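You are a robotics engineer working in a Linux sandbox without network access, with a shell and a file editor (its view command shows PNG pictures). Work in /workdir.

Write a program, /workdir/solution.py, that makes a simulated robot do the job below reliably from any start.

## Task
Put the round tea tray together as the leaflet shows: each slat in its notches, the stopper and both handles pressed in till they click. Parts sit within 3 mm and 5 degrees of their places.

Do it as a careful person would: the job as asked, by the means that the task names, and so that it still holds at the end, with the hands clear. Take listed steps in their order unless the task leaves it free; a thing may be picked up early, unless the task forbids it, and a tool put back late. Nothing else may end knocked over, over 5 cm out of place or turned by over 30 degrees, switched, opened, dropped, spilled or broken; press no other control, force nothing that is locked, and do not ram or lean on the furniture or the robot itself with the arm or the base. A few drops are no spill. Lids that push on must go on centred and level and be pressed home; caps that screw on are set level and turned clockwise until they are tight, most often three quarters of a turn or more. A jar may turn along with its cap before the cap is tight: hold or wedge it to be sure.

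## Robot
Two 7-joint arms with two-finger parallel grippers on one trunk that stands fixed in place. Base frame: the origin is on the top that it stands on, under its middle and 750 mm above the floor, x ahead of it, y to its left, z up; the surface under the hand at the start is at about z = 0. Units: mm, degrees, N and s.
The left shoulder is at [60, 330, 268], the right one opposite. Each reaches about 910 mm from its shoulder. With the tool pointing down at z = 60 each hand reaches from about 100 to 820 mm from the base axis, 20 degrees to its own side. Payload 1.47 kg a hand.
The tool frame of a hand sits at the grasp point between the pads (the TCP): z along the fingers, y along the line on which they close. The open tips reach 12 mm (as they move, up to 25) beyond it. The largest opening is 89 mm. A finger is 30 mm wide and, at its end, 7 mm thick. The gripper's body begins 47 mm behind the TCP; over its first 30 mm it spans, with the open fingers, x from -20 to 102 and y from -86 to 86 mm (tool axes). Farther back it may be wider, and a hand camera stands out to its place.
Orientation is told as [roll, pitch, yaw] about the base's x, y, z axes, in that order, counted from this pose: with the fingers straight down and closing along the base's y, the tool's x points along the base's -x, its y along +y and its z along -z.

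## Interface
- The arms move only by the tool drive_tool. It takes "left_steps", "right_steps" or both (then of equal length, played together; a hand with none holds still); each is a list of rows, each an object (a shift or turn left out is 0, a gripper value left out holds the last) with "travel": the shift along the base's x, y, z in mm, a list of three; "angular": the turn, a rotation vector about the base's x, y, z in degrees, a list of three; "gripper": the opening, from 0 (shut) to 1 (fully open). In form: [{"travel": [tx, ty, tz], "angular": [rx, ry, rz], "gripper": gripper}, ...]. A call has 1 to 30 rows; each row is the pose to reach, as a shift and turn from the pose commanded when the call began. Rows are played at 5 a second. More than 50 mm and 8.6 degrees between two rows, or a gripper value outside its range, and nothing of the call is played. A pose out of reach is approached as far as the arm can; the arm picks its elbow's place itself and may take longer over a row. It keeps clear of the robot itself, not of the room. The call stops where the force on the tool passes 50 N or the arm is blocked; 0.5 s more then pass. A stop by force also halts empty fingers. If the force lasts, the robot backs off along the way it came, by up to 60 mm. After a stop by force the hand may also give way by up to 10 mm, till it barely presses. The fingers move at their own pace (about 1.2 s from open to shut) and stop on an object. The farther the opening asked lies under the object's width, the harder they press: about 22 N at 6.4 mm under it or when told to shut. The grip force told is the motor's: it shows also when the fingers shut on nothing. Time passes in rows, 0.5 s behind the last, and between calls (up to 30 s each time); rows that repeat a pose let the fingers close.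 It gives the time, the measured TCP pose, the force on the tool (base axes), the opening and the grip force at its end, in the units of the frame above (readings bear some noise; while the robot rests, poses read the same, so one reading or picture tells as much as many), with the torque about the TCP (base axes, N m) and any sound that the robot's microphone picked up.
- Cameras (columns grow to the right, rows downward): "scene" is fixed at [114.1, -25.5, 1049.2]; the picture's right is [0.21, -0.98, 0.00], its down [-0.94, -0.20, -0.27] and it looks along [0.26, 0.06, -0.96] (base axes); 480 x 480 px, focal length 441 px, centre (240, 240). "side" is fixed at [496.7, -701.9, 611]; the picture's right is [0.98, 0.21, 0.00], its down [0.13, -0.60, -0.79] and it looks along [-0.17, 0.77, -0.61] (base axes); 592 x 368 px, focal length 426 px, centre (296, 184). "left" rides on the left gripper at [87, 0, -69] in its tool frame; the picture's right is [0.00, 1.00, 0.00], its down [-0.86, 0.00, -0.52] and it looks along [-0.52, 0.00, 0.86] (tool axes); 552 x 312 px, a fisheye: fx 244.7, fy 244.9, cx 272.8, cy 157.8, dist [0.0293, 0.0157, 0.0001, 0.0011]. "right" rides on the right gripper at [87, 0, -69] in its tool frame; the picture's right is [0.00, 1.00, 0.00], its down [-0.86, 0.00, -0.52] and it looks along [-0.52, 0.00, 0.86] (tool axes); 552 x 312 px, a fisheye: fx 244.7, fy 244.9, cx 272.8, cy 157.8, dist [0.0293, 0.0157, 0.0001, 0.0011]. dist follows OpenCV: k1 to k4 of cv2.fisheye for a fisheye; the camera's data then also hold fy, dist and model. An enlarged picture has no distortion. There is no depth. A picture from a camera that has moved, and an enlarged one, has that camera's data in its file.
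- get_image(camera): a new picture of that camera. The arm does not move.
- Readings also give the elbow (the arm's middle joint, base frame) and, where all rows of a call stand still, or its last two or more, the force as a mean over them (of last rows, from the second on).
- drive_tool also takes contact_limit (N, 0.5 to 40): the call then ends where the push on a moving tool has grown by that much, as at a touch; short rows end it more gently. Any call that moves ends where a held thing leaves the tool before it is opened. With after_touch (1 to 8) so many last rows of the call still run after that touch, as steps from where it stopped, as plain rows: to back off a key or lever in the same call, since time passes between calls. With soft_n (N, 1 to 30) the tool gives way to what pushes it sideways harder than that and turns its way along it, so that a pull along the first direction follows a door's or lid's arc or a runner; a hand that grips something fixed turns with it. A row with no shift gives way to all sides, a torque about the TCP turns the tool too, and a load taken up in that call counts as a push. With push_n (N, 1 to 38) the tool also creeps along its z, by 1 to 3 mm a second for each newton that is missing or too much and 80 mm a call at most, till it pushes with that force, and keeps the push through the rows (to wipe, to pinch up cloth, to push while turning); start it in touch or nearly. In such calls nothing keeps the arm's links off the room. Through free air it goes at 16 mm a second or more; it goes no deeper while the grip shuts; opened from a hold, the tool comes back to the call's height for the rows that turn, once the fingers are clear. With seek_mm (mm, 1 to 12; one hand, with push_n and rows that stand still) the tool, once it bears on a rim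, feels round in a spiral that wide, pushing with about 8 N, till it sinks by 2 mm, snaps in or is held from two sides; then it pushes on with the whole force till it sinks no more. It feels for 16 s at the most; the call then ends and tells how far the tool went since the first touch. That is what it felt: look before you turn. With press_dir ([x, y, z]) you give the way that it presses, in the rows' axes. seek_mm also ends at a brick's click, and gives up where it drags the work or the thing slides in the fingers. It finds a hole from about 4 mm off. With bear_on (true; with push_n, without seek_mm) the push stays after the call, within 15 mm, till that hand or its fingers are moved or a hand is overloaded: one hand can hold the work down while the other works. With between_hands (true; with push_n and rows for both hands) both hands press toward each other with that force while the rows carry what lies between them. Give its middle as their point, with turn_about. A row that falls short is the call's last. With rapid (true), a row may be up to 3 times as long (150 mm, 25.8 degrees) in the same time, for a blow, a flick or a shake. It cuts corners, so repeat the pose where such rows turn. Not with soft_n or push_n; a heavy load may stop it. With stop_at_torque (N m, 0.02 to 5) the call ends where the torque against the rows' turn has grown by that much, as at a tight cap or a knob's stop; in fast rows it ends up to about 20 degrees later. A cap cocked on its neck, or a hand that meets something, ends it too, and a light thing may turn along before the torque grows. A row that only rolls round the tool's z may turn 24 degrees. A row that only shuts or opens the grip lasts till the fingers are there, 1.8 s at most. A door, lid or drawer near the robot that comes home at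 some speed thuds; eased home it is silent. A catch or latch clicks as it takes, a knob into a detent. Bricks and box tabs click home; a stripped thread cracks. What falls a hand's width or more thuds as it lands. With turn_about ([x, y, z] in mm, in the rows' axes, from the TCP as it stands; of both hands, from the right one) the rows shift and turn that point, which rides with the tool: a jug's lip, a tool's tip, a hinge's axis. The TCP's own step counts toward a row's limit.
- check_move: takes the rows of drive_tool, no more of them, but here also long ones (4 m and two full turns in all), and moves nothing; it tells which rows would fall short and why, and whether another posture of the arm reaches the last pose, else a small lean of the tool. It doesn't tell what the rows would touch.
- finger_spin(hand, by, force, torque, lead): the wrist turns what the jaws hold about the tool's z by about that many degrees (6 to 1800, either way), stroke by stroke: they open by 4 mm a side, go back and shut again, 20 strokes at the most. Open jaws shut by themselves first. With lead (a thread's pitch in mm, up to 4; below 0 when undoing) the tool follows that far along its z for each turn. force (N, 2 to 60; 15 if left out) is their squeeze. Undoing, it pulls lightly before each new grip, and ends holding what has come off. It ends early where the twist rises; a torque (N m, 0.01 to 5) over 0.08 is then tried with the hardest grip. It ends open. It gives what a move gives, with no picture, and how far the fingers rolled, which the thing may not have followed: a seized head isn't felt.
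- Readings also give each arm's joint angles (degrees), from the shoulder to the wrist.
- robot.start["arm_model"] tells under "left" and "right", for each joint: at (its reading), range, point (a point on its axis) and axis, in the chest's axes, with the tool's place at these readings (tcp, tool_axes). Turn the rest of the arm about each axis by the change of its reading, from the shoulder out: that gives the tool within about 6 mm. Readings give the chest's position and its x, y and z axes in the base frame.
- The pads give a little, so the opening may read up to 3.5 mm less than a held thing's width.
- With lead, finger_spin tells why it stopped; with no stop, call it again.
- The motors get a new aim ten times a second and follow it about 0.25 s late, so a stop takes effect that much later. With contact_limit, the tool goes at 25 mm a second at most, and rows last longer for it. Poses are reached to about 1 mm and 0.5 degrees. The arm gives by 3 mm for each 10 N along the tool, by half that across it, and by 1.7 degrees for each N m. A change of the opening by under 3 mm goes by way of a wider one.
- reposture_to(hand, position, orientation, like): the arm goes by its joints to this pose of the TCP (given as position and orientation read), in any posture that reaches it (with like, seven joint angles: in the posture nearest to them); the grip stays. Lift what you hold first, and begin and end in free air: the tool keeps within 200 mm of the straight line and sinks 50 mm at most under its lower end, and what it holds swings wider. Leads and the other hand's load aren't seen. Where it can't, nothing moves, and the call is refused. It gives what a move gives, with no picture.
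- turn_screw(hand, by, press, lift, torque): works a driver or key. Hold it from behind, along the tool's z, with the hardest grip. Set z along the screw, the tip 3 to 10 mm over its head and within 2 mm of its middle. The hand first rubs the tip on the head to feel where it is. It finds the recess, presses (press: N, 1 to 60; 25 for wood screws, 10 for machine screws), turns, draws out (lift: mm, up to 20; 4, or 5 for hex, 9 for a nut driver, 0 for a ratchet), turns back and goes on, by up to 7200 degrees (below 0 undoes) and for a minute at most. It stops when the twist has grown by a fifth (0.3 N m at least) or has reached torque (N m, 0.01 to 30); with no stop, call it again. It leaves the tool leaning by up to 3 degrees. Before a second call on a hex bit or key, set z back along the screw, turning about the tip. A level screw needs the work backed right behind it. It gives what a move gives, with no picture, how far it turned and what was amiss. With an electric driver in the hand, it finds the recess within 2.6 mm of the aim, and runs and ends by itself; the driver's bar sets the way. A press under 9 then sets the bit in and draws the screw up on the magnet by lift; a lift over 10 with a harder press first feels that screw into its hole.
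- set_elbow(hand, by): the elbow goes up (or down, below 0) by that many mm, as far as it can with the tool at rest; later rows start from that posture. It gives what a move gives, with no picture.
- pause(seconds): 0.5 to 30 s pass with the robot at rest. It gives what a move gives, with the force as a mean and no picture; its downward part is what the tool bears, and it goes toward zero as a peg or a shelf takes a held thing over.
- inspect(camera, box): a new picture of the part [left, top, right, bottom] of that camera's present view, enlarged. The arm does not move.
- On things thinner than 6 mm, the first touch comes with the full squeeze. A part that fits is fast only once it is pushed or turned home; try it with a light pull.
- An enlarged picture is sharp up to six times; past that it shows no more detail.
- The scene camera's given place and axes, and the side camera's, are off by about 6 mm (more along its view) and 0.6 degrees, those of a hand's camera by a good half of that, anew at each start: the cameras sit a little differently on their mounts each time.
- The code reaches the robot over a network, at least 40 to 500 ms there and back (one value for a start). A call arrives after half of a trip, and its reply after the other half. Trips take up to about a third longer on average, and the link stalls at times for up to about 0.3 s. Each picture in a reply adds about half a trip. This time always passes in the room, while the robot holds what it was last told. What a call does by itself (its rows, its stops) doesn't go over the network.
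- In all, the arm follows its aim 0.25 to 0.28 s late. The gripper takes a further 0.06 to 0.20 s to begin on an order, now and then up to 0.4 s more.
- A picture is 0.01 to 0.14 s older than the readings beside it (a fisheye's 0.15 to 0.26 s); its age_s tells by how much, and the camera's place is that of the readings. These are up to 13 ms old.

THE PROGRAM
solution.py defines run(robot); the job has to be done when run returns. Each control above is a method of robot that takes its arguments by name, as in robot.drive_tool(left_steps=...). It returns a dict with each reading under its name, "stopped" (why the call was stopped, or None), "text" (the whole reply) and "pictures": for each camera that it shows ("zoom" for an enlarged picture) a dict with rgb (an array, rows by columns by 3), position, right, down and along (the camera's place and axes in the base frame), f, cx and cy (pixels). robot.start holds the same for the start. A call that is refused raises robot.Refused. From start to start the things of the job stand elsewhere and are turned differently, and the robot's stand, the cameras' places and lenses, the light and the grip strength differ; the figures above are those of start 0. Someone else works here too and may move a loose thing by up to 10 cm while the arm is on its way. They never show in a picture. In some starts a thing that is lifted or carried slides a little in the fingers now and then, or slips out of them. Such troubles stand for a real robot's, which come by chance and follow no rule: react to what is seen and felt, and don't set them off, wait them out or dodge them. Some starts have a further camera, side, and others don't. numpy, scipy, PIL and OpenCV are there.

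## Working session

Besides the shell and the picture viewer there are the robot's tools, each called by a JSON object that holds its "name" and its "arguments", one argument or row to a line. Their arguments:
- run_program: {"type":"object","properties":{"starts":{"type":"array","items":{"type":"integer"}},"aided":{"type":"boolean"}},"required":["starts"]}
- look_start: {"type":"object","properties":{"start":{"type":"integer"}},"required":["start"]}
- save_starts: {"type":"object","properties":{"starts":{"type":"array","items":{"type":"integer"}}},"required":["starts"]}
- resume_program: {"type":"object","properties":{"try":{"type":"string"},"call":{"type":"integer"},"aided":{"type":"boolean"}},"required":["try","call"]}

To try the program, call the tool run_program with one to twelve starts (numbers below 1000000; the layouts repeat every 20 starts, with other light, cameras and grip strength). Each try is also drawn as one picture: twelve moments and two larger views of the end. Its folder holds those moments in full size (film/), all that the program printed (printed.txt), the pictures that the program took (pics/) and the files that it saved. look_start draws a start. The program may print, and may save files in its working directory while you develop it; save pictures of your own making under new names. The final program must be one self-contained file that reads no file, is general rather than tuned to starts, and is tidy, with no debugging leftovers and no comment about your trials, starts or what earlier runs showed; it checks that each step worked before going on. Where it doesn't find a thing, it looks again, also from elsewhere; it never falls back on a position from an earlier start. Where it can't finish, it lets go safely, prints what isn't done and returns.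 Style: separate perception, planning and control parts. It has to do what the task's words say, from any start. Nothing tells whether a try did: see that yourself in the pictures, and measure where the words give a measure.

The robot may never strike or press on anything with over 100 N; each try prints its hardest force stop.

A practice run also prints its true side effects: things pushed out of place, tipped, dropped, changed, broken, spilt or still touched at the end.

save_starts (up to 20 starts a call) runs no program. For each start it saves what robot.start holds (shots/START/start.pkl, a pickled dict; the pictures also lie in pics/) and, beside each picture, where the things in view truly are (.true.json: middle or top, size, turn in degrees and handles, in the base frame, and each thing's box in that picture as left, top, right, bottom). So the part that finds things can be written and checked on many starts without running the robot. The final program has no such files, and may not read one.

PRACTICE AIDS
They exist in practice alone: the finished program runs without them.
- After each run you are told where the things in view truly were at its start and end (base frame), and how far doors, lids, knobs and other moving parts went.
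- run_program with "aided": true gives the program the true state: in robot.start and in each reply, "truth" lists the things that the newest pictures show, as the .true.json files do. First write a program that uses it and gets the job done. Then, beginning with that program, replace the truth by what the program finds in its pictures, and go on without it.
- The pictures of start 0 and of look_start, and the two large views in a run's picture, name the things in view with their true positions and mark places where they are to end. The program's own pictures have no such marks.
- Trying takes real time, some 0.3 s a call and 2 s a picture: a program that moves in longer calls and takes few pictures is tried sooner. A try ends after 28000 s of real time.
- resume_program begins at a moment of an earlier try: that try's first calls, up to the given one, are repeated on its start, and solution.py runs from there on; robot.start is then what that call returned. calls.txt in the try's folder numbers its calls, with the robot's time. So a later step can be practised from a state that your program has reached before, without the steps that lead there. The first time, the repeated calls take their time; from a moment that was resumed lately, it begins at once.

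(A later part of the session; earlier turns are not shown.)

```bash
cd /workdir && cat src/60_job.py
```

```text
# ======================================================================
# The job
# ======================================================================

ATTEMPTS = 12
# Survey stations on one side: the camera's x and y, and the x on the table at which it looks.
STATIONS = ((430, 130, 400), (470, 330, 500), (400, 330, 290))
STATION_SHIFTS = ((0, 0), (-50, -40), (30, 30))
# Waiting places of a tool, from its shoulder: ahead, outward and up.
WAITING = ((250, 0, 70), (270, 90, 130), (150, 220, 90), (300, 30, 260), (60, 280, 120))
SEATED = 2.8                    # mm above its place from which on a part has entered its seat
PRESS_FORCES = (8, 8, 12, 18, 26)
TOLERANCE = (2.5, 4.2)          # mm and degrees


def surroundings(fit, margin=18):
    """Points round a part, for framing it in a picture."""
    return fit.box(margin).corners()[0]


class Team:
    """Both hands at the bench: getting about, and looking."""

    def __init__(self, robot):
        self.link = Link(robot)
        self.hands = [Hand(self.link, "right"), Hand(self.link, "left")]
        self.bench = Bench([hand.arm for hand in self.hands], [hand.q for hand in self.hands])

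    def partner(self, hand):
        return self.hands[hand is self.hands[0]]

    def nearest(self, point):
        """Both hands, the one whose shoulder is nearer first."""
        return sorted(self.hands, key=lambda hand: np.linalg.norm(hand.arm.shoulder - point))

    def space(self, hand, alone=False):
        other = self.partner(hand)
        return Space(hand.arm, self.bench.airspace(), hand.opening, hand.load,
                     None if alone else other.arm.obstacle(other.q, other.load))

    def step_aside(self, hand, coming=None):
        """Sends a hand to a waiting place that is clear of the other arm, also in a posture that this is to take."""
        space, other = self.space(hand), self.partner(hand)
        future = other.arm.obstacle(other.q if coming is None else coming, other.load)
        for room, (ahead, outward, up) in itertools.product((40, 15), WAITING):
            T = pose(hand.arm.shoulder + (ahead, np.sign(hand.arm.shoulder[1]) * outward, up), tool_rotation(180))
            there = gap(T, hand.T)[0] < 10
            q = hand.q if there else space.posture(T, 5)
            if q is not None and hand.arm.room(q, future) > room:
                return None if there else hand.travel(space, q)
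        raise Blocked(f"the {hand.side} hand finds no place to wait")

    def go(self, hand, q, alone=True):
        """Takes a hand to a posture, if alone then once the other is out of its way; tells whether it got there."""
        try:
            if alone:
                self.step_aside(self.partner(hand), q)
            hand.travel(self.space(hand), q)
        except Blocked:
            return False
        return True

    def views(self, hand, points, distance, count, taken=(), options=CLOSE_VIEWS, apart=25, alone=True, hidden=None):
        """The pictures taken so far of some points, and more from other directions till there are count;
        hidden may rule out places of the camera."""
        space, views, target = self.space(hand, alone), list(taken), points.mean(0)
        shields = [] if alone else [self.partner(hand).boxes]
        for yaw, pitch, farther in options:
            if len(views) >= count:
                break
            T = viewpoint(target, distance * farther, heading(target - hand.arm.shoulder) + 180 + yaw, pitch)
            eye = (T @ CAMERA_MOUNT)[:3, 3]
            if any(angle_between(eye - target, view.T[:3, 3] - target) < apart for view in views) \
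                    or self.bench.fixed.clearance(np.linspace(target, eye, 20)[5:]).min() < 0 \
                    or any(shield.hides(points, eye).mean() > 0.3 for shield in shields) or (hidden and hidden(eye)):
                continue
            q = space.posture(T, 10, near=hand.q)
            if q is not None and self.go(hand, q, alone):
                views.append(hand.look(points, shields))
        return views

    def survey(self, shift, stereo=False):
        """Pictures of the whole table; with stereo, three at each station from which heights can be told."""
        stations = []
        for hand, (x, y, ahead) in itertools.product(self.hands, STATIONS):
            outward = np.sign(hand.arm.shoulder[1]) * Y
            R = tool_rotation(180, 31.2 + np.degrees(np.arctan2(ahead - x, 450)))
            T = pose(np.array([x + shift[0], 0, 450]) + (y + shift[1]) * outward - R @ CAMERA_MOUNT[:3, 3], R)
            steps = [shifted(T, -40 * X), shifted(T, -40 * outward)] if stereo else []
            q = self.space(hand, alone=True).posture(T, 5, then=steps)
            if q is not None and self.go(hand, q):
                stations.append([hand.look()])
                for step in steps:
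                    hand.line(step, 45)
                    stations[-1].append(hand.look())
        return stations

    def prepare(self):
        """Finds the tub and what stands around it, calibrates both cameras on the tub, and spots the parts."""
        for hand in self.hands:
            q = hand.arm.raised(hand.q, 335)
            if q is not None:
                hand.hop(q)
        for shift in STATION_SHIFTS:
            stations = self.survey(shift, stereo=True)
            self.bench.tub = spot_tub([views[0] for views in stations]) if len(stations) > 3 else None
            if self.bench.tub is not None:
                break
        else:
            raise Setback("the tub was not found")
        self.bench.take_in(np.vstack([tall_points(views) for views in stations]), margin=14)
        for hand in self.hands:
            self.calibrate(hand)
        self.bench.take_in(np.vstack([tall_points(views) for views in stations]), margin=4)
        overview = [views[0] for views in stations]
        self.bench.clutter, self.bench.greys = clutter_map(overview), grey_things(overview)
        self.bench.loose = spot_parts(overview, [place.shape for place in leaflet()], self.bench.may_hold_parts)
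        self.bench.bound()

    def tub_outline(self):
        return apply(self.bench.tub, ring(125, 25, 16))

    def calibrate(self, hand):
        for distance in (270, 310, 250):
            views = self.views(hand, self.tub_outline(), distance, 5, options=ROUND_VIEWS, apart=15)
            fit = measure_tub(self.bench.tub, views, rough=True, calibrate=True)
            if len(views) >= 3 and fit.support > 0.55:
                hand.camera_error, self.bench.tub = fit.mount, fit.T
                return
            self.spot_tub_again()
        raise Setback(f"the {hand.side} camera could not be calibrated")

    def spot_tub_again(self):
        for shift in STATION_SHIFTS:
            T = spot_tub([views[0] for views in self.survey(shift)])
            if T is not None:
                self.bench.tub = min((T @ S for S in HALF_TURN), key=lambda T: gap(T, self.bench.tub)[1])
                return
        raise Setback("the tub was not found")

    def find_tub(self, hand, count=2, taken=()):
        """Measures the tub anew, seeking it over the whole table if it has gone; returns the pictures."""
        for _ in range(3):
            views = self.views(hand, self.tub_outline(), 250, count, taken, apart=35)
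            fit = max((measure_tub(self.bench.tub, views, self.bench.covers(), rough) for rough in (False, True)),
                      key=lambda fit: fit.support)
            if fit.support > 0.5:
                self.bench.tub = fit.T
                return views
            self.spot_tub_again()
            taken = ()
        raise Setback("the tub could not be measured")

    def spot_parts_again(self, missing, shift):
        """Surveys the table anew, and then the tray's top, for the missing parts not yet measured from close by."""
        def wanted():
            return list((Counter(missing) - Counter(fit.shape for fit in bench.loose)).elements())

        bench, overview = self.bench, [views[0] for views in self.survey(shift)]
        if overview:
            bench.loose, bench.greys = [fit for fit in bench.loose if fit.measured], grey_things(overview)
            bench.loose += spot_parts(overview, wanted(), bench.may_hold_parts)
            bench.loose += spot_parts(overview, wanted(), bench.on_tray, TUB_HEIGHT + 6, TUB_HEIGHT - 1)

    def close_views(self, fit):
        """Two pictures of a loose part, if possible from where the tub hides little of it."""
        def hidden(eye):
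            return any(screen.hides(apply(fit.T, fit.shape.outline), eye).mean() > 0.25 for screen in screens)

        views = []
        for screens, hand in itertools.product((self.bench.screens(fit), []), self.nearest(fit.T[:3, 3])):
            views = self.views(hand, surroundings(fit, 22), 166 + 0.4 * fit.shape.size[0], 2, views, hidden=hidden)
        return views

    def find_part(self, shape, missing):
        """A closely measured part of a shape, with its pictures; missing lists all shapes not yet fitted."""
        bench, shifts = self.bench, list(STATION_SHIFTS)
        for _ in range(12):
            known = [fit for fit in bench.loose if fit.shape is shape]
            if not known and len(shifts) < len(STATION_SHIFTS):
                known = [fit for fit in bench.loose if not fit.measured and fit.shape.resembles(shape)]
            if not known and not shifts:
                break
            if not known:
                self.spot_parts_again(missing, shifts.pop(0))
                continue
            rough = min(known, key=lambda fit: bench.rank(fit) + abs(fit.shape.size[0] - shape.size[0]) / 50)
            views = self.close_views(rough)
            fit = measure_part(rough, views, bench.covers(rough) + bench.screens(rough), missing)
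            bench.loose = [other for other in bench.loose if other is not rough] + [fit] * (fit is not None)
            if fit and fit.shape is shape:
                return fit, views
        for fit in bench.loose:
            fit.measured = False
        raise Lost("it was not found")


class Fitter(Team):
    """Picks up the parts, passes them between the hands, and fits them."""

    def holder(self):
        return next((hand for hand in self.hands if hand.held), None)

    def pick(self, fit, views, place):
        """Picks up a measured part, and returns the hand that holds it."""
        planner, hands = Planner(self.bench, without=fit), {hand.arm: hand for hand in self.nearest(fit.T[:3, 3])}
        for _ in range(0 if self.bench.hemmed_in(fit) else 5):
            arm, reach = planner.picking(list(hands), fit, place)
            if reach is None:
                break
            hands[arm].open_to(reach.opening)
            if self.go(hands[arm], reach.q):
                self.grasp(hands[arm], reach, fit, views, planner)
                return hands[arm]
            self.bench.mishaps.append(reach.T)
        self.drag(fit, planner)
        raise Setback("it lay too close to something to be gripped")

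    def touch(self, fit, planner, way=0 * Z):
        """Sets the shut finger tips of a hand on a part; returns the hand, or None if neither gets there."""
        for hand in self.nearest(fit.T[:3, 3]):
            for reach in itertools.islice(planner.pressings(hand.arm, fit, way), 3):
                hand.open_to(0)
                if self.go(hand, reach.q):
                    hand.feel(shifted(reach.T, 10 * Z), 8, 3) or hand.feel(shifted(reach.T, -5 * Z), 1.2, 3)
                    return hand
        return None

    def drag(self, fit, planner):
        """Drags a part a little toward open ground. If it cannot, the next try heeds fewer obstacles."""
        for way in planner.drags(fit):
            hand = self.touch(fit, planner, way)
            if hand:
                hand.wipe(way)
                hand.line(shifted(hand.aim, 50 * Z), 15)
                self.bench.mishaps.append(shifted(fit.T, way))
                self.bench.bumps.clear()
                fit.T = shifted(fit.T, way / 2)
                return
        self.bench.doubt_obstacles(fit)

    def grasp(self, hand, reach, fit, views, planner):
        """From above a part: makes sure that it is still there, grips it and lifts it."""
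        view, covers = hand.look(surroundings(fit)), self.bench.covers(fit) + self.bench.screens(fit)
        check = fit_part(fit.shape, fit.T, [view], (7, 4, 2.5, 2, 2), rise=0.5, covers=covers)
        if check.support < 0.35 or np.linalg.norm(check.T[:2, 3] - fit.T[:2, 3]) > 3.5:
            raise Setback("it has moved")
        part = fit_part(fit.shape, fit.T, views + [view], (3, 2, 1.5, 1.5), rise=4, covers=covers).on_table()
        T = shifted(reach.T, part[:3, 3] - fit.T[:3, 3])
        self.bench.mishaps.append(reach.T)
        if hand.feel(backed(T, 14), 10, 5) or hand.feel(T, 1.5, 3):
            if (T[:3, 3] - hand.T[:3, 3]) @ T[:3, 2] > (2.0 if fit.shape is HANDLE else 3.5):
                self.bench.bumps.append(hand.touched())
                raise Setback("the fingers met something on the way down")
        hand.close_on(fit.shape, reach.grip, T)
        self.bench.loose.remove(fit)
        self.lift(hand, planner.lifting(hand.aim, fit))
        self.bench.mishaps.pop()
        self.bench.bumps.clear()

    def lift(self, hand, poses):
        """Lifts a part through some poses. One that catches, or stays wedged in something, is let go where it lay."""
        start = hand.aim
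        if hand.held.shape.long and len(poses) == 1:
            hand.feel(shifted(start, 9 * Z), 3, 8, rest=4)
            stuck = hand.burdened() and not self.work_free(hand, start)
        else:
            stuck = False
        stuck = stuck or any(hand.feel(T, 8, 8) for T in poses)
        hand.check_hold()
        if stuck:
            hand.feel(start, 3, 4)
            self.bench.loose.append(hand.part)
            hand.let_go(SPARE_OPENING)
            raise Setback("it is caught on something")

    def work_free(self, hand, start):
        """Levers a wedged part up about each end in turn and waggles it; tells whether it came free."""
        part, size = start @ hand.held.T, hand.held.shape.size
        for end in (1, -1, 1, -1):
            hand.feel(start, 2, 4)
            foot = apply(part, end * size[0] / 2 * X)
            foot[2] = apply(part, hand.held.shape.corners)[:, 2].min()
            tipped = swung(start, foot, 9 * end * np.cross(Z, part[:3, 0]))
            for yaw in (0, 3.5, -3.5, 0):
                hand.line(swung(tipped, apply(part, end * size[0] / 3 * X), yaw * Z), 1.5)
            hand.feel(shifted(tipped, 8 * Z), 3, 8, rest=4)
            hand.check_hold()
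            if not hand.burdened():
                return True
            hand.feel(tipped, 3, 4)
        return False

    def examine(self, hand, views):
        """Measures how a part sits in a hand. The other hand's camera looks too if the part seems to have slid,
        and at a handle, whose pins one camera cannot place well enough."""
        hand.check_hold()
        held, tool, firm = hand.held, hand.T, None
        expected = tool @ held.T
        fit = measure_held(held.shape, expected, tool, held.width, views)
        if len(views) == 1:
            firm = check_held(held.shape, expected, tool, views[0])
            if firm.support < max(0.45, fit.support - 0.1) or gap(firm.T, expected)[0] > 1.8:
                firm = None
            if firm is None or held.shape is HANDLE:
                views = self.views(self.partner(hand), surroundings(hand.part, 14), 210, 3, views, apart=35, alone=False)
                fit = measure_held(held.shape, expected, tool, held.width, views)
        if fit.support > 0.4 and len(views) > 1:
            held.T = inv(tool) @ fit.T
        elif firm:
            held.T = inv(tool) @ blend(expected, firm.T, 0.6)
        else:
            raise Misheld("it was not made out in the fingers")

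    def pass_over(self, giver, place):
        """Passes a part to the other hand, and returns that."""
        taker, held = self.partner(giver), giver.held
        passings = Planner(self.bench).passings(giver.arm, taker.arm, place, held.T, held.width)
        for giving, taking in itertools.islice(passings, 4):
            taker.open_to(taking.opening)
            if self.go(giver, giving.q) and self.go(taker, taking.q, alone=False):
                break
        else:
            raise Misheld("it cannot be fitted from this grip")
        around, grip = surroundings(giver.part), taking.grip
        views = [giver.look(around, [taker.boxes]), taker.look(around, [giver.boxes])]
        if held.shape.kind == "slat":
            upright, rolled = (measure_held(held.shape, giver.part.T @ spin(roll * X), giver.T, held.width, views)
                               for roll in (0, 90))
            if rolled.support > upright.support + 0.1:
                held.roll_over()
        self.examine(giver, views)
        T = min((giver.part.T @ S @ grip.T for S in held.shape.symmetries), key=lambda T: gap(T, taking.T)[1])
        if gap(T, taking.T)[1] > 20 or not hands_clear(inv(giver.T) @ T, held.width, grip.width, 1.0):
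            raise Setback("it sits otherwise in the fingers than planned")
        self.bench.mishaps.append(giving.T)
        if taker.line(backed(T, 50), 15) or taker.feel(backed(T, 14), 10, 4) or taker.feel(T, 2, 3):
            raise Setback("the taking hand met something")
        giver.check_hold()
        taker.close_on(held.shape, grip, T)
        giver.let_go(SPARE_OPENING)
        giver.line(backed(giver.aim, 50), 20)
        taker.check_hold()
        self.bench.mishaps.pop()
        return taker

    def line_up(self, hand, place):
        """Brings a part over its place and measures both there; returns the hand and its tool pose for fitting."""
        for _ in range(6):
            reach = Planner(self.bench).fitting(hand.arm, place, hand.held.T, hand.held.width)
            if reach is None:
                hand = self.pass_over(hand, place)
                continue
            if not self.go(hand, reach.q):
                self.bench.mishaps.append(reach.T)
                continue
            view = hand.look()
            self.examine(hand, [view])
            tub = measure_tub(self.bench.tub, [view], self.bench.covers() + [hand.part.box()], turn=0.3)
            if tub.support < 0.4 or gap(tub.T, self.bench.tub)[0] > 2.5:
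                self.find_tub(hand)
                continue
            self.bench.tub = blend(self.bench.tub, tub.T, 0.6)
            aims = Planner(self.bench).aims(place, hand.held.T, hand.held.width)
            T = min(aims, key=lambda T: gap(T, reach.T)[1], default=None)
            if T is not None and gap(T, reach.T)[1] < 25:
                return hand, T
        raise Misheld("it could not be lined up with its place")

    def lower(self, hand, place, T):
        """Lowers a held part toward tool pose T, with a light push where it rubs; tells whether it is in its seat."""
        def seated():
            hand.check_hold()
            return hand.T[2, 3] - T[2, 3] < SEATED or (place.clicks and self.link.latched)

        for _ in range(3):
            hand.feel(shifted(T, -4 * Z), 1.0, 6)
            if seated():
                return True
            height = hand.T[2, 3]
            hand.line(shifted(hand.aim, -2.5 * Z), 1.0, rest=3)
            if hand.force[2] > 2.5 or height - hand.T[2, 3] < 1:
                break
        if place.clicks and not seated():
            hand.seek()
        return seated()

    def seat(self, hand, place, T):
        """Brings a held part into its seat. Where it catches, it is tried again to the side to which the edge pushes."""
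        hand.line(shifted(T, (hand.T[2, 3] - T[2, 3]) * Z), 15)
        if hand.feel(shifted(T, (place.depth + 4) * Z), 6, 4):
            hand.check_hold()
            raise Setback("it met something above its place")
        aside = np.zeros(3)
        for guess in (X, -X) if place.clicks else (X, -X, Y, -Y, 0 * X):
            if self.lower(hand, place, shifted(T, aside)):
                return
            push = hand.force * (1, 1, 0)
            aside = aside + 1.2 * unit(push) if np.linalg.norm(push) > 1.3 else 1.8 * self.bench.tub[:3, :3] @ guess
            hand.line(shifted(hand.aim, (T[2, 3] + place.depth + 5 - hand.T[2, 3]) * Z), 4)
            hand.line(shifted(T, aside + (place.depth + 2.5) * Z))
        raise Setback("it did not go in")

    def press(self, hand):
        """Presses straight down, harder each time, till a snap fit has clicked. If that pops open, it is eased first."""
        for force in PRESS_FORCES:
            if self.link.latched:
                return
            if self.link.latched is not None:
                hand.line(shifted(hand.aim, 3 * Z), 1.5)
                self.link.latched, force = None, PRESS_FORCES[0]
            hand.feel(shifted(hand.aim, -(5 + 0.6 * force) * Z), 1.0, force)

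    def insert(self, hand, place, T):
        """Seats a part, presses it home if it is to click, lets go, and books it as fitted."""
        if place.clicks:
            self.link.latched = None
        self.seat(hand, place, T)
        if place.clicks:
            self.press(hand)
        elif hand.force[2] > 2.5:
            hand.line(shifted(hand.aim, (hand.T[2, 3] - hand.aim[2, 3]) * Z))
        hand.let_go(LEAST_SPARE if place.shape.kind == "slat" else SPARE_OPENING)
        hand.line(shifted(hand.aim, 35 * Z), 20)
        own = Fit(self.bench.goal(place), place.shape)
        if place.clicks and not self.link.latched:
            self.press_home(own)
            if not self.link.latched:
                self.bench.loose.append(own)
                raise Setback("it did not click")
        self.bench.fitted[place] = inv(self.bench.tub) @ own.T

    def press_home(self, fit):
        """Presses with shut finger tips on a part that stands in its seat."""
        hand = self.touch(fit, Planner(self.bench))
        if hand:
            self.press(hand)
            hand.line(shifted(hand.aim, 50 * Z), 15)

    def judge(self, place, views):
        """A part's pose near its place, and whether it sits there."""
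        goal = self.bench.tub @ place.T
        fit = measure_fitted(place.shape, goal, views, self.bench.covers(place))
        distance, angle = place.shape.error(shifted(fit.T, 0.3 * (goal - fit.T)[2, 3] * Z), goal)
        return fit, fit.support > 0.4 and distance < TOLERANCE[0] and (angle < TOLERANCE[1] or place.shape is STOPPER)

    def confirm(self, hand, place):
        """Looks at a part that was let go in its place, and books it as it is found: fitted, or loose again."""
        views = self.find_tub(hand, 2, [hand.look()])
        if not place.clicks and not self.verify(place, views, hand):
            raise Setback("it does not sit in its place")

    def verify(self, place, views, hand):
        """Books a part as the pictures, and more of them if in doubt, show it; tells whether it sits in its place."""
        fit, sits = self.judge(place, views)
        if not sits:
            fit, sits = self.judge(place, self.find_tub(hand, len(views) + 2, views))
        if sits:
            self.bench.fitted[place] = inv(self.bench.tub) @ fit.T
        else:
            self.bench.unbook(place, fit)
        return sits

    def put_down(self, hand):
        """Lays the held part on the table."""
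        held = hand.held
        for reach in itertools.islice(Planner(self.bench).restings(hand.arm, held.shape, held.T, held.width), 6):
            if self.go(hand, reach.q):
                hand.feel(shifted(reach.T, 25 * Z), 5, 3) or hand.feel(shifted(reach.T, -8 * Z), 1.5, 3)
                self.bench.loose.append(hand.part)
                hand.let_go(SPARE_OPENING)
                hand.line(shifted(hand.aim, 50 * Z), 20)
                return

    def withdraw(self):
        """Draws both hands back into free air."""
        for hand in sorted(self.hands, key=lambda hand: hand.held is not None):
            space = self.space(hand)
            if space.clearances(hand.q).min() < 0:
                if not hand.held:
                    hand.open_to(hand.opening + LEAST_SPARE)
                    hand.feel(backed(hand.aim, 60), 8, 8)
                hand.feel(shifted(hand.aim, max(5 - space.hand_room(hand.aim), 1) * Z), 8, 8)

    def recover(self, setback):
        """Gets ready for a new attempt; a part that is held badly, or will not go in, is laid down."""
        try:
            if isinstance(setback, Dropped):
                self.bench.loose = [fit for fit in self.bench.loose if fit.shape is not setback.shape]
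            self.withdraw()
            hand = self.holder()
            if hand:
                hand.check_hold()
                hand.held.setbacks += 1
                if isinstance(setback, Misheld) or hand.held.setbacks > 2:
                    self.put_down(hand)
        except (Dropped, Misheld) as further:
            self.recover(further)
        except Setback:
            self.withdraw()

    def fill(self, place, missing):
        """Fits one part; tells whether that worked."""
        attempts = ATTEMPTS
        while attempts > 0 and place not in self.bench.fitted:
            try:
                hand = self.holder() or self.pick(*self.find_part(place.shape, missing), place)
                hand, T = self.line_up(hand, place)
                self.insert(hand, place, T)
                self.confirm(hand, place)
            except Setback as setback:
                print(f"{place.shape.name}: {setback}")
                attempts -= setback.weight
                self.recover(setback)
        return place in self.bench.fitted

    def review(self):
        """Looks over the finished tray. Slats that are out of place, and handles after a pop, are booked as loose."""
        hand = self.hands[0]
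        views = self.find_tub(hand, 3)
        for place in list(self.bench.fitted):
            if place.shape.kind == "slat":
                self.verify(place, views, hand)
            elif place.shape is HANDLE and not self.link.latched:
                self.bench.unbook(place, Fit(self.bench.goal(place), HANDLE))

    def assemble(self, places):
        for _ in range(3):
            missing = [place for place in places if place not in self.bench.fitted]
            if not missing:
                return
            for index, place in enumerate(missing):
                if not self.fill(place, [place.shape for place in missing[index:]]):
                    return
            self.review()

    def finish(self):
        """Lays down what is still held, and takes both hands away from the table."""
        self.recover(Misheld())
        for hand in self.hands:
            with suppress(Setback):
                self.step_aside(hand)


def run(robot):
    fitter, places = Fitter(robot), leaflet()
    try:
        fitter.prepare()
        fitter.assemble(places)
    except (Setback, ValueError, cv2.error) as error:
        print(f"Stopped: {error}")
    finally:
        fitter.finish()
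    missing = [place.shape.name for place in places if place not in fitter.bench.fitted]
    print(f"Not fitted: {', '.join(missing)}" if missing else "The tray is put together.")
```

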